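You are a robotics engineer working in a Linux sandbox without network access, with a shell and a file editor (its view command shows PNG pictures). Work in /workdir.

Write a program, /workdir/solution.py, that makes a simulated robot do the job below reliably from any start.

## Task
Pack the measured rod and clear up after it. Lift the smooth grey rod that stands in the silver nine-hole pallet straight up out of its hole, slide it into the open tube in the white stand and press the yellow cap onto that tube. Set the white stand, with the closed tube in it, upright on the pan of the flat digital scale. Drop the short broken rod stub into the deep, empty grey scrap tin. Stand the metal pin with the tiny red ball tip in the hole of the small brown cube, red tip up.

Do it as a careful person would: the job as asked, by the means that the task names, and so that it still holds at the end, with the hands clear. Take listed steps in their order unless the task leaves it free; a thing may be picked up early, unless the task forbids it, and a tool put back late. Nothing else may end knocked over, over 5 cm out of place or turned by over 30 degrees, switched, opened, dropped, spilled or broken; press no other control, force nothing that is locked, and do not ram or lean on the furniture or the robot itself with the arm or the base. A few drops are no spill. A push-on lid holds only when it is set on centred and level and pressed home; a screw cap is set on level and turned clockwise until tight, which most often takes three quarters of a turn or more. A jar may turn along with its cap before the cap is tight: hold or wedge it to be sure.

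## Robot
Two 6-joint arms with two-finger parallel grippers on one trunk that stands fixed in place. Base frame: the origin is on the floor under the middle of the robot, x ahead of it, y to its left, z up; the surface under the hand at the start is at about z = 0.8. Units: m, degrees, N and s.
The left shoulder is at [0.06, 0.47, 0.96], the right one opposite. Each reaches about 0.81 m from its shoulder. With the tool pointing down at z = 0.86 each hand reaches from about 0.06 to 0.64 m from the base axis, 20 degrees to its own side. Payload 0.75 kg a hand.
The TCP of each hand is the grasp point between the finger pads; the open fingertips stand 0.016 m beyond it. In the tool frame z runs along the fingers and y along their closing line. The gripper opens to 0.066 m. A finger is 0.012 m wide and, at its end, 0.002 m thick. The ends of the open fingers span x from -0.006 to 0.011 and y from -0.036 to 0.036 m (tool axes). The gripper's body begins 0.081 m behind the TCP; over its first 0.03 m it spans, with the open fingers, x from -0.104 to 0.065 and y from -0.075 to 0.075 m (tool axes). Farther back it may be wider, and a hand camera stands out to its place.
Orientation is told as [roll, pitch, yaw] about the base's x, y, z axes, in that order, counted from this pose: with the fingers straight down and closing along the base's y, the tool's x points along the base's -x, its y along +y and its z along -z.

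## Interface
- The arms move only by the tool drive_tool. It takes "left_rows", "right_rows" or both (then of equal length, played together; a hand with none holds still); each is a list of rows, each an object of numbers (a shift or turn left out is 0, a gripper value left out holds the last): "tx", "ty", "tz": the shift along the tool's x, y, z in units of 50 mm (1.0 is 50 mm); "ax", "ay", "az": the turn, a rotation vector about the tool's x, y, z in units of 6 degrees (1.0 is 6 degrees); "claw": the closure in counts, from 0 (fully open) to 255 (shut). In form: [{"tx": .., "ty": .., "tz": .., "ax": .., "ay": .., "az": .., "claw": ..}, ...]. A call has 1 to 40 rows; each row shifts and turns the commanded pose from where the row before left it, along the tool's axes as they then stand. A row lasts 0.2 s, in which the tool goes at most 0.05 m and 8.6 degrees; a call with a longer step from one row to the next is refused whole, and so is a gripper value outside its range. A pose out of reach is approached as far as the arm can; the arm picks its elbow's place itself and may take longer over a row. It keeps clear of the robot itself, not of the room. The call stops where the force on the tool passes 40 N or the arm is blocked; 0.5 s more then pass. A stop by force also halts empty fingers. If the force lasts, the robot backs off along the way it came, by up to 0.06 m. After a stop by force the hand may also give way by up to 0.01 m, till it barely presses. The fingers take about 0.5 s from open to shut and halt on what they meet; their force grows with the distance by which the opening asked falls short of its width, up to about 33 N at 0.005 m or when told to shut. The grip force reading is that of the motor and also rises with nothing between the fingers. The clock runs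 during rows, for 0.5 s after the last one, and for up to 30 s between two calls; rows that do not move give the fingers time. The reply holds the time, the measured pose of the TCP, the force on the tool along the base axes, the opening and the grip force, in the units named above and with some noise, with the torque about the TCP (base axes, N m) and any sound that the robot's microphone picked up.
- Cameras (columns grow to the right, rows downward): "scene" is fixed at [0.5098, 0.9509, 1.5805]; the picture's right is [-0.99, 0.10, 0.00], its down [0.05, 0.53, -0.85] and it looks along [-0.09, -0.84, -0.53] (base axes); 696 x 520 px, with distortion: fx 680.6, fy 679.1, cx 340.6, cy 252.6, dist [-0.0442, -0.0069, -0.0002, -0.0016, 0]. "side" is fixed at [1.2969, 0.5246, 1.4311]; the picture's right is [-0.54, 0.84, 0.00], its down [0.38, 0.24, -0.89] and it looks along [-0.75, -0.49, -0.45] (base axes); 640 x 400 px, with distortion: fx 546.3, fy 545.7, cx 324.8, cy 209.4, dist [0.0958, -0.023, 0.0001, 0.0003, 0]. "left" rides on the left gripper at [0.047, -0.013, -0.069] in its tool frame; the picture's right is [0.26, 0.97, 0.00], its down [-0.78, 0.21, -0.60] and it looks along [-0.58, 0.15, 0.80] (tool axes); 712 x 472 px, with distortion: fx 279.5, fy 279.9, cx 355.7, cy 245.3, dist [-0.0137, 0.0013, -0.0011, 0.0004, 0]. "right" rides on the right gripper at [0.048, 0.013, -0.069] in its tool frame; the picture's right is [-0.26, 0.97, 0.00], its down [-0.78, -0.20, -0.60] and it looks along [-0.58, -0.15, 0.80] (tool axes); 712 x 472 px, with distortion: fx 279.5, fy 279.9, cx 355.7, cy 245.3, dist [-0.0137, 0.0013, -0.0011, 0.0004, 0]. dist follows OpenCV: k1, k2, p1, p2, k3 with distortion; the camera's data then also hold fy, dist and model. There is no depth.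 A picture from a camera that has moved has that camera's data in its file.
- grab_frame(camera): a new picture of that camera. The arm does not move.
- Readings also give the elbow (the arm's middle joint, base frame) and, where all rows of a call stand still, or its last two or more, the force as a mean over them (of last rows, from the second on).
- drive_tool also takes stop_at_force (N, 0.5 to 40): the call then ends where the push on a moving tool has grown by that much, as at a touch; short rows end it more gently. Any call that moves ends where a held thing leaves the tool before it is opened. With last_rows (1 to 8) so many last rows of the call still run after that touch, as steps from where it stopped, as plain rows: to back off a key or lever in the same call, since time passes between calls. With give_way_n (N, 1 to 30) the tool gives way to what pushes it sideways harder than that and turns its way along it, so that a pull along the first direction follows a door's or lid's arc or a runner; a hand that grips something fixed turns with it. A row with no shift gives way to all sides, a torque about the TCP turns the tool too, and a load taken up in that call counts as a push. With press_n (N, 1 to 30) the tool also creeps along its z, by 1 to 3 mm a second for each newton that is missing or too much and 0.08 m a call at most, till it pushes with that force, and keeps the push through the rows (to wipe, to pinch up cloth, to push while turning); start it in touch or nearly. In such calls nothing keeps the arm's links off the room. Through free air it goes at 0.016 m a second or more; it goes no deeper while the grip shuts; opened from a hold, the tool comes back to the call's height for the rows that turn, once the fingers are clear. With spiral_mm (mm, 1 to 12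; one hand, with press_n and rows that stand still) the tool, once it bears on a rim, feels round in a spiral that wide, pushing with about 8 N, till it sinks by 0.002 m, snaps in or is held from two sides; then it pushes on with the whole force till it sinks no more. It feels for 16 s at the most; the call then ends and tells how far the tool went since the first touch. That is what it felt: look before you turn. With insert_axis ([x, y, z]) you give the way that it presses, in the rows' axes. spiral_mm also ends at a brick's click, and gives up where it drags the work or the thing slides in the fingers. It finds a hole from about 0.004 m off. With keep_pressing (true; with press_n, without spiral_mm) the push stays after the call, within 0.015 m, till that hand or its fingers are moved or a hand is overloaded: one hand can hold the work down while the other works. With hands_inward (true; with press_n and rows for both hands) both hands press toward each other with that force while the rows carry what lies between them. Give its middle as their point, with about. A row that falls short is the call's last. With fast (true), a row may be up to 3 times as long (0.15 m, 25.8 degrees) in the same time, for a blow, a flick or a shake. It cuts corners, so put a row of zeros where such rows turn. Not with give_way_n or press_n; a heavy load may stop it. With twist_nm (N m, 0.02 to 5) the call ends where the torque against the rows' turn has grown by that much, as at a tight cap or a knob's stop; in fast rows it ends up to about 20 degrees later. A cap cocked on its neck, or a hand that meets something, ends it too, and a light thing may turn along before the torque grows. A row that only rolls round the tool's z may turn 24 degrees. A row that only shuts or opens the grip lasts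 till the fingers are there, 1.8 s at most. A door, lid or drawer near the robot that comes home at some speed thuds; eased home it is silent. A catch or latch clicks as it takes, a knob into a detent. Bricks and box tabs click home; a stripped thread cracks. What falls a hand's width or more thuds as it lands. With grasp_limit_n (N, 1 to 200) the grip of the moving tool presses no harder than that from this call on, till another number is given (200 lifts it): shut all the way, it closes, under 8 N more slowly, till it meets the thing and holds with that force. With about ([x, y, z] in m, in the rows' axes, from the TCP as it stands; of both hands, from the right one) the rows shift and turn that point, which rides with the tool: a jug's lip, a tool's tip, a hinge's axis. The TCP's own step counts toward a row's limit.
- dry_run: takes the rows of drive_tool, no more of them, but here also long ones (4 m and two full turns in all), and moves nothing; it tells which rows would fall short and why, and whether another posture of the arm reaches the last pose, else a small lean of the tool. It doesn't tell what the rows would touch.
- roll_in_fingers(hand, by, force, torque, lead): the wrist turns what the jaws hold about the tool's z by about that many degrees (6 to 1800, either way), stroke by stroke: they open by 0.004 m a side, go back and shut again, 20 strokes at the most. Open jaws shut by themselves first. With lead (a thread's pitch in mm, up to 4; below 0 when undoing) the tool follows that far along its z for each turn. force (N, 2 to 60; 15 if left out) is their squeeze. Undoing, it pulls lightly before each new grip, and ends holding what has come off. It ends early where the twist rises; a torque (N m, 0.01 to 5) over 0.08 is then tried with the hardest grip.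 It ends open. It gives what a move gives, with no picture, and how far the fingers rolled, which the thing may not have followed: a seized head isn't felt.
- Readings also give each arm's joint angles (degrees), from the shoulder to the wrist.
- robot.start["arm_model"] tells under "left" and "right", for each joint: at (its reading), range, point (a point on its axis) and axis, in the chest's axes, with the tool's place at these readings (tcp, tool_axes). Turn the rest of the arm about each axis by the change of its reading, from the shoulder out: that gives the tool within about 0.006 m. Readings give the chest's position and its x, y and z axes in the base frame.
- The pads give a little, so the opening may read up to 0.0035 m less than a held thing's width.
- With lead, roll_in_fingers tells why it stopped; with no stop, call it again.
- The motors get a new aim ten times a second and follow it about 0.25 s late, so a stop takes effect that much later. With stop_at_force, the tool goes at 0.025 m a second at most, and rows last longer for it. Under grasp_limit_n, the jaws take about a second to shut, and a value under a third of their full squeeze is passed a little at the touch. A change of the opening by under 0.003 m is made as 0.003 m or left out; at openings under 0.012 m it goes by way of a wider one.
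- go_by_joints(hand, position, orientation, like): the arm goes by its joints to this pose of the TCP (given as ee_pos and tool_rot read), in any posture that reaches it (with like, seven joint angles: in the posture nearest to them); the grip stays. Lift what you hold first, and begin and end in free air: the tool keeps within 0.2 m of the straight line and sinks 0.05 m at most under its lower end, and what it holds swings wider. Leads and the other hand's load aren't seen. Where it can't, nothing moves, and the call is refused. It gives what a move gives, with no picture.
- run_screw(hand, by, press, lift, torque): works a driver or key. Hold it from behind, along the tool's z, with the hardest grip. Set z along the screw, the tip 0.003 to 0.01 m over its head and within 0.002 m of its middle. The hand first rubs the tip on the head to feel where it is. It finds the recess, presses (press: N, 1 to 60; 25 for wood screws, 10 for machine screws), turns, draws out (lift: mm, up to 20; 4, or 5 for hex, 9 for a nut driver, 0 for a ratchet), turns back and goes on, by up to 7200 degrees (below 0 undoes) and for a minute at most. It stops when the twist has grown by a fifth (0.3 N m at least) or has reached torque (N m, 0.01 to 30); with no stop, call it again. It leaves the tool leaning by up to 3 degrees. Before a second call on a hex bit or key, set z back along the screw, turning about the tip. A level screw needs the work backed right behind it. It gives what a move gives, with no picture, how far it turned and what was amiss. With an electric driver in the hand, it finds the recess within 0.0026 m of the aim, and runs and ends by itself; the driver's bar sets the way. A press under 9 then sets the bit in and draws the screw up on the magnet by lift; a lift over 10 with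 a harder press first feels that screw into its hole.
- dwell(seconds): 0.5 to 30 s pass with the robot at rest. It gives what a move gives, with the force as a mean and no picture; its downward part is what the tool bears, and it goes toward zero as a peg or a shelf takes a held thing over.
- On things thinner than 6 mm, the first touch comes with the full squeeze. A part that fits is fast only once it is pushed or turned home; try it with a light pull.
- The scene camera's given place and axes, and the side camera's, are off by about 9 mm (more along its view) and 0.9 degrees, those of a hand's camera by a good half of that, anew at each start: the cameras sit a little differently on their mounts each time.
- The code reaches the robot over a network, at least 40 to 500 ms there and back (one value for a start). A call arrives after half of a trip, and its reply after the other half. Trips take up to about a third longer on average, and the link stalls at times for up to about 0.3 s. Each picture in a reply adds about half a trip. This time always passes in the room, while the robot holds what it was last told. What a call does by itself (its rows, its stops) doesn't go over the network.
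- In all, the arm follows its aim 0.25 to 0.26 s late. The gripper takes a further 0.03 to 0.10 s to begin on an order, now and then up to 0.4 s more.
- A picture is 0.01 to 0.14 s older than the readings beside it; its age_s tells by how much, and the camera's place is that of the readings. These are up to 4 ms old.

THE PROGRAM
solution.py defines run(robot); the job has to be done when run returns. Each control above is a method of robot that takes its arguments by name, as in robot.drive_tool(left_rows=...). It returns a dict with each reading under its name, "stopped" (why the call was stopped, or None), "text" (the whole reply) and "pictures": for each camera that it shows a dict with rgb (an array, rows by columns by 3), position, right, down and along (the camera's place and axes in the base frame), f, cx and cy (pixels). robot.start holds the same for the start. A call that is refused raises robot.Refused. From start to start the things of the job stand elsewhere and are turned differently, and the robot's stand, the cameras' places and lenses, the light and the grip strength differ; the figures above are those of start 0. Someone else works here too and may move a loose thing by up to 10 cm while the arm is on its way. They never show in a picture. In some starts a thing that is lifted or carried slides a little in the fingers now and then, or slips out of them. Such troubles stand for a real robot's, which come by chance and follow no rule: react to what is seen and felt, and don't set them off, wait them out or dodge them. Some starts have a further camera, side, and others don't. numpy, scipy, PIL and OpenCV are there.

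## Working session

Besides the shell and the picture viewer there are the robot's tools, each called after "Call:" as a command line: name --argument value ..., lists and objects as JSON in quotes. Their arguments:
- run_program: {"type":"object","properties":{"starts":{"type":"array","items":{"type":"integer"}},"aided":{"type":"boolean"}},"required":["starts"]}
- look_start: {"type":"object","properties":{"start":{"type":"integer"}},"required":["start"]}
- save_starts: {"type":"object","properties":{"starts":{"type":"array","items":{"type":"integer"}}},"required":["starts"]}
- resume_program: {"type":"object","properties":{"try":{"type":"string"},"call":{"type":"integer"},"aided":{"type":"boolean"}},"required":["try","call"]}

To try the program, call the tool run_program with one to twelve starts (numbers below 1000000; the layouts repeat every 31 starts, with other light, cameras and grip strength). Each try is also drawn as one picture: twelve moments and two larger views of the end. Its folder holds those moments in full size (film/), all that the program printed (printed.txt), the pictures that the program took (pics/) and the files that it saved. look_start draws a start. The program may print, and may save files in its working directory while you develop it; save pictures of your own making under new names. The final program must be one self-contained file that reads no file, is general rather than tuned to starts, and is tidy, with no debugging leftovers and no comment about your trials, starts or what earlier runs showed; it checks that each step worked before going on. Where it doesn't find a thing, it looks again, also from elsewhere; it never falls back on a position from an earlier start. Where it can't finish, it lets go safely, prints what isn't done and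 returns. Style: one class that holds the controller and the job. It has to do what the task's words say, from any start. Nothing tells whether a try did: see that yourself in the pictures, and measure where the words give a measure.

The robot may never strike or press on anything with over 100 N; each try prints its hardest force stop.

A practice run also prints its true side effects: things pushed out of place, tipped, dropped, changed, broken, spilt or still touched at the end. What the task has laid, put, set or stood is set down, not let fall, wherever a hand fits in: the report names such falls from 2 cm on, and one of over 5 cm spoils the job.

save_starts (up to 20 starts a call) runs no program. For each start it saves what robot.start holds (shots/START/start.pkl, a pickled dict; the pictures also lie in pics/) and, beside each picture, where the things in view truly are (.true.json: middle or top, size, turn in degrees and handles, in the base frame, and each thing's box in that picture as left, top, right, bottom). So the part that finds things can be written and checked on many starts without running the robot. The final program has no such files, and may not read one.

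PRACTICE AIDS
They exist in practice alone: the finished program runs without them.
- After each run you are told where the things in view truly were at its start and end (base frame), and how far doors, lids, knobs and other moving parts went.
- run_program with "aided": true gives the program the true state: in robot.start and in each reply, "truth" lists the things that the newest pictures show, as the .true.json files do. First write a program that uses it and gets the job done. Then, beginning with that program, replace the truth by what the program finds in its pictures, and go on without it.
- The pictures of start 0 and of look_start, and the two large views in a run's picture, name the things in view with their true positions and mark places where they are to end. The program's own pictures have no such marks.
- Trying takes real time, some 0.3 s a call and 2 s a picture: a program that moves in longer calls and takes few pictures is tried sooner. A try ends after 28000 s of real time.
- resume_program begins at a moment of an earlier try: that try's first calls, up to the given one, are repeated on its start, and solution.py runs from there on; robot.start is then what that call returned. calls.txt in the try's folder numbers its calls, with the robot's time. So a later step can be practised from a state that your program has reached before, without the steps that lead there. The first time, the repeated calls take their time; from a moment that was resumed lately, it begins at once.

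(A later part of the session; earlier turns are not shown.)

Call:
run_program --starts '[7,22,27,0,11,4]' --aided true

```text
start 7: the program ran to its end; ended at 746 s after 556 calls; force stops 0; side effects: tube/cap is still touched; picture: runs/017_start7/film.png
truly, at the start (base frame, m): carbide rod blank middle [0.569, -0.217, 0.894], turned -180.0 degrees; yellow cap packing tube top [0.6, -0.091, 0.809], turned -180.0 degrees; packing tube middle [0.6, -0.091, 0.85], turned -180.0 degrees; tube stand middle [0.6, -0.091, 0.82], turned -180.0 degrees; flat digital scale pan top [0.638, 0.059, 0.818], turned -90.0 degrees; broken rod stub middle [0.509, -0.059, 0.815], turned -53.0 degrees; carbide scrap tin middle [0.427, 0.215, 0.838], turned -166.0 degrees; ruby tipped master pin middle [0.505, -0.221, 0.869], turned -180.0 degrees; master pin stand bore top [0.42, -0.141, 0.808], turned -180.0 degrees; master pin stand middle [0.42, -0.141, 0.82], turned -180.0 degrees; aluminium rod pallet middle [0.532, -0.259, 0.833], turned -180.0 degrees; tube cap middle [0.47, -0.071, 0.814], turned -180.0 degrees; flat digital scale tare button middle [0.534, 0.004, 0.819], slid to -0.0 (shut 0.0, open 0.002); oil felt tin middle [0.43, 0.339, 0.808], turned -180.0 degrees; flat digital scale middle [0.62, 0.059, 0.809], turned -90.0 degrees
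truly, at the end (base frame, m): carbide rod blank middle [0.615, -0.088, 0.86], turned -169.0 degrees; yellow cap packing tube top [0.615, -0.088, 0.809], turned -157.0 degrees; packing tube middle [0.615, -0.088, 0.85], turned -157.0 degrees; tube stand middle [0.616, -0.088, 0.82], turned 180.0 degrees; flat digital scale pan top [0.638, 0.059, 0.818], turned -90.0 degrees; broken rod stub middle [0.509, -0.059, 0.815], turned -53.0 degrees; carbide scrap tin middle [0.427, 0.215, 0.838], turned -166.0 degrees; ruby tipped master pin middle [0.504, -0.221, 0.869], turned 180.0 degrees; master pin stand bore top [0.42, -0.141, 0.808], turned -180.0 degrees; tube cap middle [0.61, -0.087, 0.919], turned -136.0 degrees; flat digital scale tare button middle [0.534, 0.004, 0.819], slid to -0.0 (shut 0.0, open 0.002); flat digital scale middle [0.62, 0.059, 0.809], turned -90.0 degrees; aluminium rod pallet middle [0.532, -0.259, 0.833], turned 180.0 degrees; master pin stand middle [0.42, -0.141, 0.82], turned -180.0 degrees; steel setting block middle [0.832, -0.132, 0.811], turned -180.0 degrees; felt oiling block middle [0.44, 0.459, 0.812], turned -165.0 degrees
truly, parts that move: flat digital scale tare button slides from 0 (shut) to 2 (open) mm: -0 at the start, -0 to -0 on the way, -0 at the end; ink pad lid turns from 0 (shut) to 180 (open) degrees: 180 at the start, 180 to 180 on the way, 180 at the end; machine hatch door slides from 0 (shut) to 370 (open) mm: 0 at the start, 0 to 0 on the way, 0 at the end; chuck jaw slides from 0 (shut) to 3 (open) mm: -0 at the start, -0 to -0 on the way, -0 at the end; measuring spindle turns from 0 (shut) to 360 (open) degrees: 0 at the start, 0 to 0 on the way, 0 at the end
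Setback: the rod did not go into the tube
Setback: the cap did not go onto the tube
Setback: there is no room to put the cap down
Setback: there is no room to put the cap down
Setback: there is no room to put the cap down
Setback: there is no room to put the cap down
Setback: there is no room to put the cap down
Setback: there is no room to put the cap down
Setback: there is no room to put the cap down
Setback: there is no room to put the cap down
Setback: there is no room to put the cap down
Setback: there is no room to put the cap down
Setback: there is no room to put the cap down
Setback: there is no room to put the cap down
Setback: there is no room to put the cap down
Setback: there is no room to put the cap down
Setback: there is no room to put the cap down
Setback: there is no room to put the cap down
Setback: there is no room to put the cap down
^^^^^^^^^^^^^^^^^^^^
  File "/workdir/job.py", line 31, in require
    raise RuntimeError(setback)
RuntimeError: there is no room to put the cap down

start 22: the program ran to its end; ended at 1212 s after 800 calls; force stops 0; side effects: tube was dropped, not set down; picture: runs/017_start22/film.png
truly, at the start (base frame, m): carbide rod blank middle [0.469, -0.26, 0.894], turned -180.0 degrees; yellow cap packing tube top [0.5, -0.134, 0.809], turned -180.0 degrees; packing tube middle [0.5, -0.134, 0.85], turned -180.0 degrees; tube stand middle [0.5, -0.134, 0.82], turned -180.0 degrees; flat digital scale pan top [0.538, 0.016, 0.818], turned -90.0 degrees; broken rod stub middle [0.372, -0.007, 0.815], turned 145.0 degrees; carbide scrap tin middle [0.338, 0.123, 0.838], turned 28.0 degrees; ruby tipped master pin middle [0.405, -0.264, 0.869], turned -180.0 degrees; master pin stand bore top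 [0.32, -0.184, 0.808], turned -180.0 degrees; aluminium rod pallet middle [0.432, -0.302, 0.833], turned -180.0 degrees; master pin stand middle [0.32, -0.184, 0.82], turned -180.0 degrees; tube cap middle [0.37, -0.114, 0.814], turned -180.0 degrees; flat digital scale tare button middle [0.434, -0.039, 0.819], slid to -0.0 (shut 0.0, open 0.002); oil felt tin middle [0.33, 0.296, 0.808], turned -180.0 degrees; flat digital scale middle [0.52, 0.016, 0.809], turned -90.0 degrees; felt oiling block middle [0.34, 0.416, 0.812], turned -165.0 degrees
truly, at the end (base frame, m): carbide rod blank middle [0.529, 0.008, 0.878], turned -131.0 degrees; yellow cap packing tube top [0.529, 0.008, 0.827], turned -128.0 degrees; packing tube middle [0.529, 0.008, 0.868], turned -128.0 degrees; tube stand middle [0.529, 0.008, 0.838], turned -105.0 degrees; flat digital scale pan top [0.538, 0.016, 0.818], turned -90.0 degrees; broken rod stub middle [0.336, 0.144, 0.81], turned -173.0 degrees; carbide scrap tin middle [0.338, 0.125, 0.838], turned 28.0 degrees; ruby tipped master pin middle [0.329, -0.166, 0.852], turned 3.0 degrees; master pin stand bore top [0.329, -0.166, 0.808], turned 171.0 degrees; master pin stand middle [0.329, -0.166, 0.82], turned 171.0 degrees; flat digital scale tare button middle [0.434, -0.039, 0.819], slid to -0.0 (shut 0.0, open 0.002); aluminium rod pallet middle [0.432, -0.302, 0.833], turned 180.0 degrees; rubber stamp middle [0.35, 0.5, 0.839], turned -100.0 degrees; felt oiling block middle [0.34, 0.416, 0.812], turned -165.0 degrees; tube cap middle [0.529, 0.008, 0.919], turned -39.0 degrees; oil felt tin middle [0.33, 0.296, 0.808], turned -180.0 degrees
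truly, parts that move: flat digital scale tare button slides from 0 (shut) to 2 (open) mm: -0 at the start, -0 to -0 on the way, -0 at the end; ink pad lid turns from 0 (shut) to 180 (open) degrees: 180 at the start, 180 to 180 on the way, 180 at the end; machine hatch door slides from 0 (shut) to 370 (open) mm: 0 at the start, 0 to 0 on the way, 0 at the end
Setback: the stand slipped out of the fingers
Setback: the stub was not where it had been
Setback: the stub was not where it had been
Setback: the stub was not where it had been
Setback: the stub was not where it had been
Setback: the stub was not where it had been
Not done: ['stub']

start 27: the program ran to its end; ended at 2198 s after 1081 calls; force stops 0; side effects: none; picture: runs/017_start27/film.png
truly, at the start (base frame, m): carbide rod blank middle [0.469, -0.437, 0.894], turned -180.0 degrees; yellow cap packing tube top [0.5, -0.311, 0.809], turned -180.0 degrees; packing tube middle [0.5, -0.311, 0.85], turned -180.0 degrees; tube stand middle [0.5, -0.311, 0.82], turned -180.0 degrees; flat digital scale pan top [0.538, -0.161, 0.818], turned -90.0 degrees; broken rod stub middle [0.33, -0.171, 0.815], turned 180.0 degrees; carbide scrap tin middle [0.393, 0.002, 0.838], turned -131.0 degrees; ruby tipped master pin middle [0.405, -0.441, 0.869], turned -180.0 degrees; master pin stand bore top [0.32, -0.361, 0.808], turned -180.0 degrees; aluminium rod pallet middle [0.432, -0.479, 0.833], turned -180.0 degrees; machine hatch door middle [0.34, -0.645, 1.366], slid to 0.0 (shut 0.0, open 0.37); rubber stamp middle [0.35, 0.55, 0.839], turned -100.0 degrees; master pin stand middle [0.32, -0.361, 0.82], turned -180.0 degrees; bench brush middle [0.567, 0.497, 0.822], turned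 -160.0 degrees; chuck jaw middle [0.3, -0.807, 1.145], slid to -0.0 (shut 0.0, open 0.003); tube cap middle [0.37, -0.291, 0.814], turned -180.0 degrees
truly, at the end (base frame, m): carbide rod blank middle [0.625, -0.366, 0.86], turned 119.0 degrees; yellow cap packing tube top [0.625, -0.367, 0.809], turned 129.0 degrees; packing tube middle [0.625, -0.367, 0.85], turned 129.0 degrees; tube stand middle [0.625, -0.367, 0.82], turned 150.0 degrees; flat digital scale pan top [0.538, -0.161, 0.818], turned -90.0 degrees; broken rod stub middle [0.402, 0.016, 0.81], turned 145.0 degrees; carbide scrap tin middle [0.393, 0.003, 0.838], turned -131.0 degrees; ruby tipped master pin middle [0.346, -0.314, 0.83], turned -7.0 degrees; master pin stand bore top [0.34, -0.356, 0.808], turned 180.0 degrees; master pin stand middle [0.34, -0.356, 0.82], turned 180.0 degrees; aluminium rod pallet middle [0.432, -0.479, 0.833], turned 180.0 degrees; rubber stamp middle [0.35, 0.55, 0.839], turned -100.0 degrees; felt oiling block middle [0.34, 0.239, 0.812], turned -165.0 degrees; bench brush middle [0.567, 0.497, 0.822], turned -160.0 degrees; flat digital scale tare button middle [0.434, -0.216, 0.819], slid to -0.0 (shut 0.0, open 0.002); machine hatch door middle [0.34, -0.645, 1.366], slid to 0.0 (shut 0.0, open 0.37)
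truly, parts that move: machine hatch door slides from 0 (shut) to 370 (open) mm: 0 at the start, 0 to 0 on the way, 0 at the end; chuck jaw slides from 0 (shut) to 3 (open) mm: -0 at the start, -0 to -0 on the way, -0 at the end; flat digital scale tare button slides from 0 (shut) to 2 (open) mm: -0 at the start, -0 to -0 on the way, -0 at the end; ink pad lid turns from 0 (shut) to 180 (open) degrees: 180 at the start, 180 to 180 on the way, 180 at the end
Setback: the scale was not where it had been
Setback: the scale was not where it had been
Setback: the scale was not where it had been
Setback: the scale was not where it had been
Setback: the scale was not where it had been
Setback: the scale was not where it had been
Setback: the stub was not found
Setback: the stub was not found
Setback: the stub was not found
Setback: the stub was not found
Setback: the stub was not found
Setback: the stub was not found
Setback: the pin was not found
Setback: the pin was not found
Setback: the pin was not found
Setback: the pin was not found
Setback: the pin was not found
Setback: the pin was not found
Not done: ['stand', 'stub', 'pin']

start 0: the program ran to its end; ended at 1660 s after 793 calls; force stops 11, the hardest at 40 N; side effects: tube stand tipped; tube tipped; tube stand on the floor; master pin on the floor; tube was pushed out of place; tube stand was dropped, not set down; picture: runs/017_start0/film.png
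truly, at the start (base frame, m): carbide rod blank middle [0.519, -0.22, 0.894], turned -180.0 degrees; yellow cap packing tube top [0.55, -0.094, 0.809], turned -180.0 degrees; packing tube middle [0.55, -0.094, 0.85], turned -180.0 degrees; tube stand middle [0.55, -0.094, 0.82], turned -180.0 degrees; flat digital scale pan top [0.588, 0.056, 0.818], turned -90.0 degrees; broken rod stub middle [0.432, -0.009, 0.815], turned -173.0 degrees; carbide scrap tin middle [0.396, 0.154, 0.838], turned 104.0 degrees; ruby tipped master pin middle [0.455, -0.224, 0.869], turned -180.0 degrees; master pin stand bore top [0.37, -0.144, 0.808], turned -180.0 degrees; master pin stand middle [0.37, -0.144, 0.82], turned -180.0 degrees; tube cap middle [0.42, -0.074, 0.814], turned -180.0 degrees; aluminium rod pallet middle [0.482, -0.262, 0.833], turned -180.0 degrees; flat digital scale tare button middle [0.484, 0.001, 0.819], slid to -0.0 (shut 0.0, open 0.002); oil felt tin middle [0.38, 0.336, 0.808], turned -180.0 degrees; flat digital scale middle [0.57, 0.056, 0.809], turned -90.0 degrees
truly, at the end (base frame, m): carbide rod blank middle [0.528, 0.096, 0.015], turned 69.0 degrees; packing tube middle [0.516, 0.101, 0.017], turned 67.0 degrees; tube stand middle [0.468, 0.118, 0.02], turned 71.0 degrees; flat digital scale pan top [0.588, 0.056, 0.818], turned -90.0 degrees; broken rod stub middle [0.41, 0.156, 0.81], turned -89.0 degrees; carbide scrap tin middle [0.396, 0.154, 0.838], turned 104.0 degrees; ruby tipped master pin middle [0.3, -0.206, 0.044], turned 120.0 degrees; master pin stand bore top [0.37, -0.144, 0.808], turned -180.0 degrees; felt oiling block middle [0.39, 0.456, 0.812], turned -165.0 degrees; rubber stamp middle [0.4, 0.55, 0.839],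 turned -100.0 degrees; oil felt tin middle [0.38, 0.336, 0.808], turned -180.0 degrees; aluminium rod pallet middle [0.482, -0.262, 0.833], turned 180.0 degrees; machine hatch door middle [0.39, -0.645, 1.366], slid to 0.0 (shut 0.0, open 0.37); master pin stand middle [0.37, -0.144, 0.82], turned -180.0 degrees; bench brush middle [0.617, 0.497, 0.822], turned -160.0 degrees; measuring spindle middle [0.35, -0.82, 1.124], turned to 0.0 degrees (shut 0.0, open 360.0)
truly, parts that move: flat digital scale tare button slides from 0 (shut) to 2 (open) mm: -0 at the start, -0 to -0 on the way, -0 at the end; ink pad lid turns from 0 (shut) to 180 (open) degrees: 180 at the start, 180 to 180 on the way, 180 at the end; machine hatch door slides from 0 (shut) to 370 (open) mm: 0 at the start, 0 to 0 on the way, 0 at the end; measuring spindle turns from 0 (shut) to 360 (open) degrees: 0 at the start, 0 to 0 on the way, 0 at the end; station power selector turns from 0 (shut) to 60 (open) degrees: 60 at the start, 60 to 60 on the way, 60 at the end
Setback: the scale was not where it had been
Setback: the right arm was stopped on its way
Setback: the right arm was stopped on its way
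Setback: the right arm was stopped on its way
Setback: the stand was not found
Setback: the stand was not found
Setback: the stub was not found
Setback: the stub was not found
Setback: no hand can take the stub to its place
Setback: no hand can take the stub to its place
Setback: no hand can take the stub to its place
Setback: no hand can take the stub to its place
Setback: the pin was not where it had been
Setback: the cube can't be seen from above it
Setback: the pin was not found
Setback: the pin was not found
Setback: the pin was not found
Setback: the pin was not found
Not done: ['rod', 'cap', 'stand', 'stub', 'pin']

start 11: the program ran to its end; ended at 1656 s after 878 calls; force stops 5, the hardest at 40 N; side effects: tube tipped; tube stand on the floor; tube was pushed out of place; tube stand was dropped, not set down; picture: runs/017_start11/film.png
truly, at the start (base frame, m): carbide rod blank middle [0.519, -0.227, 0.894], turned 180.0 degrees; yellow cap packing tube top [0.55, -0.101, 0.809], turned 180.0 degrees; packing tube middle [0.55, -0.101, 0.85], turned 180.0 degrees; tube stand middle [0.55, -0.101, 0.82], turned 180.0 degrees; flat digital scale pan top [0.588, 0.049, 0.818], turned -90.0 degrees; broken rod stub middle [0.46, -0.063, 0.815], turned 162.0 degrees; carbide scrap tin middle [0.461, 0.222, 0.838], turned -2.0 degrees; ruby tipped master pin middle [0.455, -0.232, 0.869], turned 180.0 degrees; master pin stand bore top [0.37, -0.151, 0.808], turned 180.0 degrees; master pin stand middle [0.37, -0.151, 0.82], turned 180.0 degrees; aluminium rod pallet middle [0.482, -0.269, 0.833], turned 180.0 degrees; tube cap middle [0.42, -0.081, 0.814], turned 180.0 degrees; flat digital scale tare button middle [0.484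, -0.006, 0.819], slid to -0.0 (shut 0.0, open 0.002); oil felt tin middle [0.38, 0.329, 0.808], turned 180.0 degrees; flat digital scale middle [0.57, 0.049, 0.809], turned -90.0 degrees
truly, at the end (base frame, m): carbide rod blank middle [0.226, 0.053, 0.054], turned 103.0 degrees; packing tube middle [0.235, 0.056, 0.055], turned 109.0 degrees; tube stand middle [0.439, 0.74, 0.02], turned 68.0 degrees; flat digital scale pan top [0.588, 0.049, 0.818], turned -90.0 degrees; broken rod stub middle [0.476, 0.221, 0.81], turned -95.0 degrees; carbide scrap tin middle [0.461, 0.222, 0.838], turned -2.0 degrees; ruby tipped master pin middle [0.385, -0.135, 0.852], turned 18.0 degrees; master pin stand bore top [0.385, -0.135, 0.808], turned -173.0 degrees; felt oiling block middle [0.39, 0.449, 0.812], turned -165.0 degrees; oil felt tin middle [0.38, 0.329, 0.808], turned 180.0 degrees; aluminium rod pallet middle [0.482, -0.269, 0.833], turned 180.0 degrees; machine hatch door middle [0.39, -0.646, 1.366], slid to 0.0 (shut 0.0, open 0.37); master pin stand middle [0.385, -0.135, 0.82], turned -173.0 degrees; measuring spindle middle [0.35, -0.82, 1.124], turned to 0.0 degrees (shut 0.0, open 360.0)
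truly, parts that move: flat digital scale tare button slides from 0 (shut) to 2 (open) mm: -0 at the start, -0 to -0 on the way, -0 at the end; ink pad lid turns from 0 (shut) to 180 (open) degrees: 180 at the start, 180 to 180 on the way, 180 at the end; machine hatch door slides from 0 (shut) to 370 (open) mm: 0 at the start, 0 to 0 on the way, 0 at the end; measuring spindle turns from 0 (shut) to 360 (open) degrees: 0 at the start, 0 to 0 on the way, 0 at the end
Setback: the stand slipped out of the fingers
Setback: the scale was not where it had been
Setback: the right arm was stopped on its way
Setback: the stand was not found
Setback: the stand was not found
Setback: the stand was not found
Setback: the stub was not found
Setback: the stub was not found
Setback: the stub was not found
Setback: the stub was not found
Setback: the stub was not found
Setback: the stub was not found
Not done: ['rod', 'cap', 'stand', 'stub']

start 4: the program ran to its end; ended at 1547 s after 874 calls; force stops 0; side effects: tube was pushed out of place; picture: runs/017_start4/film.png
truly, at the start (base frame, m): carbide rod blank middle [0.5, -0.326, 0.894], turned 180.0 degrees; yellow cap packing tube top [0.53, -0.2, 0.809], turned 180.0 degrees; packing tube middle [0.53, -0.2, 0.85], turned 180.0 degrees; tube stand middle [0.53, -0.2, 0.82], turned 180.0 degrees; flat digital scale pan top [0.568, -0.05, 0.818], turned -90.0 degrees; broken rod stub middle [0.372, -0.11, 0.815], turned 64.0 degrees; carbide scrap tin middle [0.451, 0.112, 0.838], turned 102.0 degrees; ruby tipped master pin middle [0.436, -0.331, 0.869], turned 180.0 degrees; master pin stand bore top [0.35, -0.25, 0.808], turned 180.0 degrees; flat digital scale tare button middle [0.464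, -0.105, 0.819], slid to -0.0 (shut 0.0, open 0.002); tube cap middle [0.4, -0.18, 0.814], turned 180.0 degrees; master pin stand middle [0.35, -0.25, 0.82], turned 180.0 degrees; oil felt tin middle [0.36, 0.23, 0.808], turned 180.0 degrees; flat digital scale middle [0.55, -0.05, 0.809], turned -90.0 degrees; aluminium rod pallet middle [0.463, -0.368, 0.833], turned 180.0 degrees; felt oiling block middle [0.37, 0.35, 0.812], turned -165.0 degrees
truly, at the end (base frame, m): carbide rod blank middle [0.34, 0.02, 0.854], turned -106.0 degrees; yellow cap packing tube top [0.339, 0.02, 0.803], turned -91.0 degrees; packing tube middle [0.339, 0.02, 0.844], turned -91.0 degrees; tube stand middle [0.541, -0.198, 0.82], turned 180.0 degrees; flat digital scale pan top [0.568, -0.05, 0.818], turned -90.0 degrees; broken rod stub middle [0.45, 0.115, 0.819], turned 39.0 degrees; carbide scrap tin middle [0.451, 0.112, 0.838], turned 102.0 degrees; ruby tipped master pin middle [0.362, -0.24, 0.852], turned -19.0 degrees; master pin stand bore top [0.361, -0.24, 0.808], turned 172.0 degrees; rubber stamp middle [0.35, 0.5, 0.839], turned -100.0 degrees; felt oiling block middle [0.37, 0.35, 0.812], turned -165.0 degrees; aluminium rod pallet middle [0.463, -0.368, 0.833], turned 180.0 degrees; master pin stand middle [0.361, -0.24, 0.82], turned 172.0 degrees; oil felt tin middle [0.36, 0.23, 0.808], turned 180.0 degrees; bench brush middle [0.567, 0.447, 0.822], turned -160.0 degrees; machine hatch door middle [0.34, -0.696, 1.366], slid to 0.0 (shut 0.0, open 0.37)
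truly, parts that move: flat digital scale tare button slides from 0 (shut) to 2 (open) mm: -0 at the start, -0 to -0 on the way, -0 at the end; ink pad lid turns from 0 (shut) to 180 (open) degrees: 180 at the start, 180 to 180 on the way, 180 at the end; machine hatch door slides from 0 (shut) to 370 (open) mm: 0 at the start, 0 to 0 on the way, 0 at the end
Setback: the tube was not found
Setback: the cap slipped out of the fingers
Setback: the cap was not found
Setback: the cap was not found
Setback: the stub was not found
Setback: the stub was not found
Setback: the stub was not found
Setback: the stub was not found
Setback: the stub was not found
Setback: the stub was not found
Setback: the pin was not where it had been
Not done: ['rod', 'cap', 'stand', 'stub']
```

```bash
cd /workdir; ls; wc -l src/*.py; cat solution.py; cat dev/build.sh; ls dev
```

```text
__pycache__
dev
job.py
pics
runs
shots
solution.py
src
start0
  163 src/10_base.py
  142 src/20_shapes.py
  203 src/30_vision.py
  317 src/40_model.py
  268 src/50_move.py
  282 src/60_job.py
    4 src/90_run.py
 1379 total
import sys; sys.path.insert(0,'/workdir/dev')
from wrap import *
E=Dev.enter
def enter(s,hand,name,target,aim,way,tip,start,end):
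    if name not in s.__dict__.setdefault('tried',[]):
        s.tried.append(name); head=unit(s.pose(hand)[:3,2]*[1,1,0])
        V={'rod':[('s',way,0,0,0)]*2,
           'cap':[('x',way,-12,-2,8),('x',way,-16,-2,8),('x',way,-12,-1,6),('x',way,-8,-2,8),('x',way,-14,-.5,-.5)]*2,
           'pin':[('o',way,14,-2,3),('h',head,14,-2,3),('s',way,0,0,0),('o',way,19,-2,3)]*2}[name]
        for k,*v in V:
            ok=E(s,hand,name,target,aim,*v); c=true_centres(s.reply['truth'])
            s.say('TRIAL',name,k,*v[1:],'ok',ok,'depth %.0f'%(c[name][2]-MID[name]-SHAPES[target].top) if name in c else 'depth ?','at',F(c[target][:2]) if target in c else '')
            if ok: s.relax(hand); s.rise(hand,16)
    return E(s,hand,name,target,aim,way,tip,start,end)
Dev.enter=enter
def run(robot): main(robot)
#!/bin/sh
cd /workdir && cat src/*.py > job.py && python3 -c "import job"
__pycache__
acc.py
ba.py
build.sh
ed.py
err.py
fake.py
fit1.py
fit1.txt
fitplay.py
fk
fric.py
fric2.py
fric3.py
fric4.py
hand.py
held.py
ih2.py
inhand.py
jl.py
kin.py
l2.py
land.py
lay.py
layouts.py
lg
m0.png
m1.png
ov.py
pal.py
sheet.py
show.py
sw.py
sw2.py
sw3.py
sw4.py
t1.py
t2.py
tq.py
tr.py
vis.py
vis_gamma.py
wrap.py
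z.py
```

```bash
cd /workdir; cat src/10_base.py src/20_shapes.py
```

```text
"""Pack the measured rod and clear up after it.

The program keeps one model of the bench: a tree of poses (arm bases, joint offsets, hands, cameras
and things) with a common covariance. Every picture of a hand camera corrects that model, by fitting
the outlines of the things to the edges in the picture. So the arms are calibrated while the things
are found, and what a hand holds is measured in the fingers before it is put anywhere.

Lengths are in mm, with z counted from the bench top. Angles are in radians unless marked DEG.
"""
import copy
from types import SimpleNamespace as Record

import cv2
import numpy as np
from scipy import fft
from scipy.spatial import ConvexHull
from scipy.spatial.transform import Rotation

DEG = np.pi / 180
HANDS = ("right", "left")
BENCH_TOP = np.array([0.0, 0.0, 800.0])
UP = np.array([0.0, 0.0, 1.0])


def first(entry):
    return entry[0]


def require(condition, setback):
    if not condition:
        raise RuntimeError(setback)


# ---------------------------------------------------------------- poses

def frame(rotation, position=(0, 0, 0)):
    pose = np.eye(4)
    pose[:3, :3], pose[:3, 3] = rotation, position
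    return pose


def shift(x=0.0, y=0.0, z=0.0):
    return frame(np.eye(3), (x, y, z))


def turn(x=0.0, y=0.0, z=0.0):
    """The pose that turns by a rotation vector."""
    return frame(cv2.Rodrigues(np.array([x, y, z], float))[0])


def invert(pose):
    return frame(pose[:3, :3].T, -pose[:3, :3].T @ pose[:3, 3])


def carry(pose, points):
    return np.asarray(points) @ pose[:3, :3].T + pose[:3, 3]


def to_step(pose):
    """A pose as six numbers: its shift and its rotation vector."""
    return np.concatenate([pose[:3, 3], Rotation.from_matrix(pose[:3, :3]).as_rotvec()])


def from_step(step):
    return shift(*step[:3]) @ turn(*step[3:])


def adjoint(pose):
    """Takes a small step in a pose's own axes to the same step in its parent's axes."""
    result = np.zeros((6, 6))
    result[:3, :3] = result[3:, 3:] = pose[:3, :3]
    result[:3, 3:] = np.cross(pose[:3, 3], pose[:3, :3].T).T
    return result


def length(vectors):
    return np.linalg.norm(vectors, axis=-1)


def unit(vectors):
    return vectors / (np.linalg.norm(vectors, axis=-1, keepdims=True) + 1e-12)


def tilt(pose):
    """The angle between a thing's axis and the vertical."""
    return np.arccos(np.clip(pose[2, 2], -1, 1))


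def pointing(heading, lean):
    """A hand that points down, with its fingers swung out by lean toward heading."""
    return turn(z=heading) @ turn(y=np.pi - lean)


def spread(across, up, tip, spin):
    """Standard deviations of a pose, from mm and degrees."""
    return np.array([across, across, up, tip * DEG, tip * DEG, spin * DEG])


# ---------------------------------------------------------------- arms

JOINT_AXES = np.eye(3)[[2, 1, 1, 2, 1, 2]]
JOINT_LOW = np.array([-120, -60, 38, -110, 14, -168]) * DEG
JOINT_HIGH = np.array([120, 68, 150, 110, 116, 168]) * DEG


def read_pose(reply, hand):
    rotation = Rotation.from_euler("xyz", reply[hand + "_tool_rot"], degrees=True).as_matrix()
    return frame(rotation, 1000 * np.array(reply[hand + "_ee_pos"]) - BENCH_TOP) @ turn(y=np.pi)


def read_camera(shot):
    axes = np.array([shot["right"], shot["down"], shot["along"]]).T
    return frame(Rotation.from_matrix(axes).as_matrix(), 1000 * np.array(shot["position"]) - BENCH_TOP)


def read_links(start, hand):
    """The shifts that lead to each of an arm's six joints, and from the last one to the TCP."""
    model = start["arm_model"][hand]
    shoulder, elbow, wrist = 1000 * np.array(model["point"])[[1, 3, 5]]
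    swing = np.array(model["axis"][0]) * model["at"][0] * DEG
    links = np.zeros((7, 3))
    links[0] = shoulder + 1000 * np.array(start["chest position"]) - BENCH_TOP
    links[2] = (elbow - shoulder) @ (turn(*swing) @ turn(y=model["at"][1] * DEG))[:3, :3] * [1, 0, 1]
    links[3, 2] = length(wrist - elbow)
    links[6, 2] = length(1000 * np.array(model["tcp"]) - wrist)
    return links


def forward(links, joints):
    """The pose of the TCP, and the step that each joint gives it."""
    pose, steps = np.eye(4), []
    for link, axis, angle in zip(links, JOINT_AXES, joints):
        pose = pose @ shift(*link) @ turn(*axis * angle)
        steps.append(adjoint(pose)[:, 3:] @ axis)
    return pose @ shift(*links[6]), np.array(steps).T


def backward(links, pose, least_bend=0.0):
    """The joint angles for a pose of the TCP; the arm is stretched toward one out of reach."""
    x, y, z = pose[:3, 3] - links[6, 2] * pose[:3, 2] - links[0]
    upper, fore, crank = length(links[2]), links[3, 2], np.arctan2(links[2, 0], links[2, 2])
    stretch = (x * x + y * y + z * z - upper ** 2 - fore ** 2) / (2 * upper * fore)
    bend = np.arccos(np.clip(stretch, -1, np.cos(least_bend)))
    waist, elbow = np.arctan2(y, x), bend + crank
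    shoulder = np.arctan2(np.hypot(x, y), z) - np.arctan2(fore * np.sin(bend), upper + fore * np.cos(bend)) - crank
    wrist = turn(y=-shoulder - elbow) @ turn(z=-waist) @ pose
    return np.array([waist, shoulder, elbow, np.arctan2(wrist[1, 2], wrist[0, 2]), tilt(wrist),
                     np.arctan2(wrist[2, 1], -wrist[2, 0])])


def strain(joints):
    """How awkward a posture is; infinite outside the joints' working range."""
    room = np.minimum(joints - JOINT_LOW, JOINT_HIGH - joints)
    if room.min() < 0:
        return np.inf
    return 3 * np.exp(-room / (8 * DEG)).sum() + joints[3] ** 2 + 0.1 * joints[5] ** 2


def clumsiness(joints):
    """The same for fine work, which a stretched arm does badly."""
    return strain(joints) + (max(0, 85 - joints[2] / DEG) / 18) ** 2


# ---------------------------------------------------------------- shapes

# A tint weighs red, green and blue so that the inside of an outline comes out above its outside.
ANY = np.zeros(3)
BRIGHT = np.ones(3) / 3
DARK = -BRIGHT
YELLOW = np.array([0.5, 0.5, -1.0])
BROWN = np.array([1.0, 0.0, -1.0])
RED = np.array([1.0, -0.6, -0.4])

PALLET_TOP, PALLET_HOLE_FLOOR, PALLET_PITCH = 64.0, 44.0, 42.0
PALLET_HOLES = [(PALLET_PITCH * i, PALLET_PITCH * j) for i in (-1, 0, 1) for j in (-1, 0, 1)]
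STAND_TOP, TUBE_TOP, TUBE_FLOOR = 40.0, 94.2, 9.5
CUBE_TOP, CUBE_FLOOR = 40.0, 8.0
SCALE_TOP, TIN_TOP, TIN_FLOOR = 18.0, 75.5, 4.0
ROD_LENGTH, CAP_HEIGHT, CAP_HOME, STUB_LENGTH = 100.0, 28.2, 87.0, 30.0
PAN = shift(18, 0, SCALE_TOP)


def circle(radius, x=0.0, y=0.0, z=0.0, count=48):
    angles = np.arange(count) * 2 * np.pi / count
    return np.c_[x + radius * np.cos(angles), y + radius * np.sin(angles), np.full(count, z)]


def plate(half_x, half_y, radius, z):
    """A rectangle with round corners."""
    arc = circle(radius, z=z, count=24)
    corners = [(1, 1), (-1, 1), (-1, -1), (1, -1)]
    return np.vstack([np.roll(arc, -6 * i, 0)[:7] + [x * (half_x - radius), y * (half_y - radius), 0]
                      for i, (x, y) in enumerate(corners)])


def block(half_x, half_y, height, radius):
    """A box with round edges."""
    angles = np.linspace(0, 1.5, 5)
    return np.vstack([plate(half_x - inset, half_y - inset, radius - inset, z)
                      for inset, rise in zip(radius * (1 - np.cos(angles)), radius * (1 - np.sin(angles)))
                      for z in (rise, height - rise)])


def lathe(*profile):
    return np.vstack([circle(radius, z=z) for radius, z in profile])


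def face(points, tint, group=0, rim=False):
    """A flat outline that looks along the thing's z; of a rim, only the near side counts.

    Each group of outlines weighs alike in a match.
    """
    return Record(points=points, tint=tint, group=group, above=-np.inf, planes=None, rim=rim)


def solid(points, tint, group=0, above=-np.inf):
    """A convex body, whose silhouette counts from the height above on."""
    normals = np.vstack([circle(1, count=16), UP, -UP])
    return Record(points=points, tint=tint, group=group, above=above, rim=False,
                  planes=np.c_[normals, (points @ normals.T).max(0)])


def outside(planes, points):
    """About how far points lie outside a convex body."""
    return (planes[:, :3] @ points.T - planes[:, 3:]).max(0)


def shape(top, period, *parts, mouth=0.0, blur=0.3):
    """A thing with its top face at the height top. It looks the same every period degrees (0: round).

    Its edges are seen within blur pixels; polished metal mirrors its surroundings and needs more.
    """
    skin = []
    solids = [part for part in parts if part.planes is not None]
    for part in solids:
        ticks = [np.linspace(low, high, 2 * int((high - low) / 14) + 3)
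                 for low, high in zip(part.points.min(0), part.points.max(0))]
        grid = np.stack(np.meshgrid(*ticks), -1).reshape(-1, 3)
        skin.append(grid[(np.abs(outside(part.planes, grid) + 1) < 2.5) & (length(grid[:, :2]) >= mouth)])
    return Record(top=top, period=period, parts=parts, solids=solids, skin=np.vstack(skin), mouth=mouth, blur=blur,
                  width=np.ptp(solids[0].points[:, 1]))


SHAPES = {
    "pallet": shape(PALLET_TOP, 180,
                    solid(np.vstack([plate(72, 72, 16, z) for z in (10, PALLET_TOP - 1)]), ANY, above=np.inf),
                    face(plate(72, 72, 16, 63.9), BRIGHT),
                    *[face(circle(9.1, x, y, 64.1), DARK, 1) for x, y in PALLET_HOLES],
                    *[face(circle(4.2, x, y, 64), DARK, 1) for x in (-21, 21) for y in (-61, 61)]),
    "scale": shape(SCALE_TOP, 360,
                   solid(np.vstack([plate(109, 84, 19, z) for z in (4, SCALE_TOP - 1)]), ANY, above=np.inf),
                   face(plate(109.1, 84.15, 19, 17.3), BRIGHT),
                   face(circle(9.5, -86.4, -55, 19.1), DARK, 1)),
    "stand": shape(STAND_TOP, 180,
                   solid(block(70, 19.85, STAND_TOP, 2.8), BRIGHT, above=8),
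                   *[face(circle(10.5, x, 0, STAND_TOP), DARK, 1) for x in (-50, 50)]),
    "cube": shape(CUBE_TOP, 90,
                  solid(block(19.75, 19.75, CUBE_TOP, 2.75), BROWN, above=8),
                  face(circle(5.95, z=CUBE_TOP), DARK, 1)),
    "tin": shape(TIN_TOP, 0,
                 solid(lathe((39.8, 0), (42.1, TIN_TOP)), ANY),
                 face(circle(40.1, z=TIN_TOP), DARK, 1), mouth=38),
    "cap": shape(CAP_HEIGHT, 0,
                 solid(lathe((12.35, 0), (12.35, CAP_HEIGHT - 1), (11.35, CAP_HEIGHT)), YELLOW),
                 face(circle(11.35, z=CAP_HEIGHT), ANY, 1, rim=True)),
    "tube": shape(TUBE_TOP, 0,
                  solid(lathe((9.5, STAND_TOP), (9.5, TUBE_TOP)), ANY, above=45),
                  face(circle(6.55, z=TUBE_TOP), DARK, 1)),
    "rod": shape(ROD_LENGTH, 0,
                 solid(lathe((5, 0), (5, ROD_LENGTH)), ANY),
                 face(circle(5, z=ROD_LENGTH), BRIGHT, 1, rim=True), blur=0.8),
    "pin": shape(88, 0,
                 solid(lathe((5, 0), (5, 70), (1.5, 77)), ANY),
                 solid(lathe(*[(2.8 * np.sin(a), 85.5 - 2.8 * np.cos(a)) for a in np.linspace(0.05, 3.1, 11)]), RED, 1),
                 blur=0.8),
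    "stub": shape(STUB_LENGTH, 0,
                  solid(lathe((5.85, 0), (5.85, STUB_LENGTH)), ANY),
                  face(circle(5.85, z=STUB_LENGTH), ANY, 1), blur=0.5),
}


def hull(*sections):
    """A convex body through rectangles (z, x from, x to, y from, y to)."""
    corners = np.array([(x, y, z) for z, *sides in sections for x in sides[:2] for y in sides[2:]], float)
    return Record(points=corners, planes=np.unique(ConvexHull(corners).equations.round(6), axis=0) * [1, 1, 1, -1])


def carry_planes(pose, planes):
    normals = planes[:, :3] @ pose[:3, :3].T
    return np.c_[normals, planes[:, 3] + normals @ pose[:3, 3]]


FINGER = [hull((16, -4, 8.5, 0, 3), (-33, -14, 20, 2, 21)),
          hull((-33, -14, 20, 2, 21), (-45, -20, 31, 3, 25), (-60, -25, 33, 3, 28), (-81, -25, 33, 3, 28))]
PALM = [hull((-81, -104, 65, -75, 75), (-140, -104, 65, -75, 75), (-220, -45, 45, -45, 45)),
        hull((-66, 38, 62, -30, 30), (-81, 33, 65, -30, 30))]


def fingers(gap):
    """The bodies of both fingers in the tool's axes."""
    sides = [np.diag([1, side, 1, 1]) @ shift(y=gap / 2) for side in (1, -1)]
    return [Record(points=carry(side, body.points), planes=carry_planes(side, body.planes))
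            for side in sides for body in FINGER]
```

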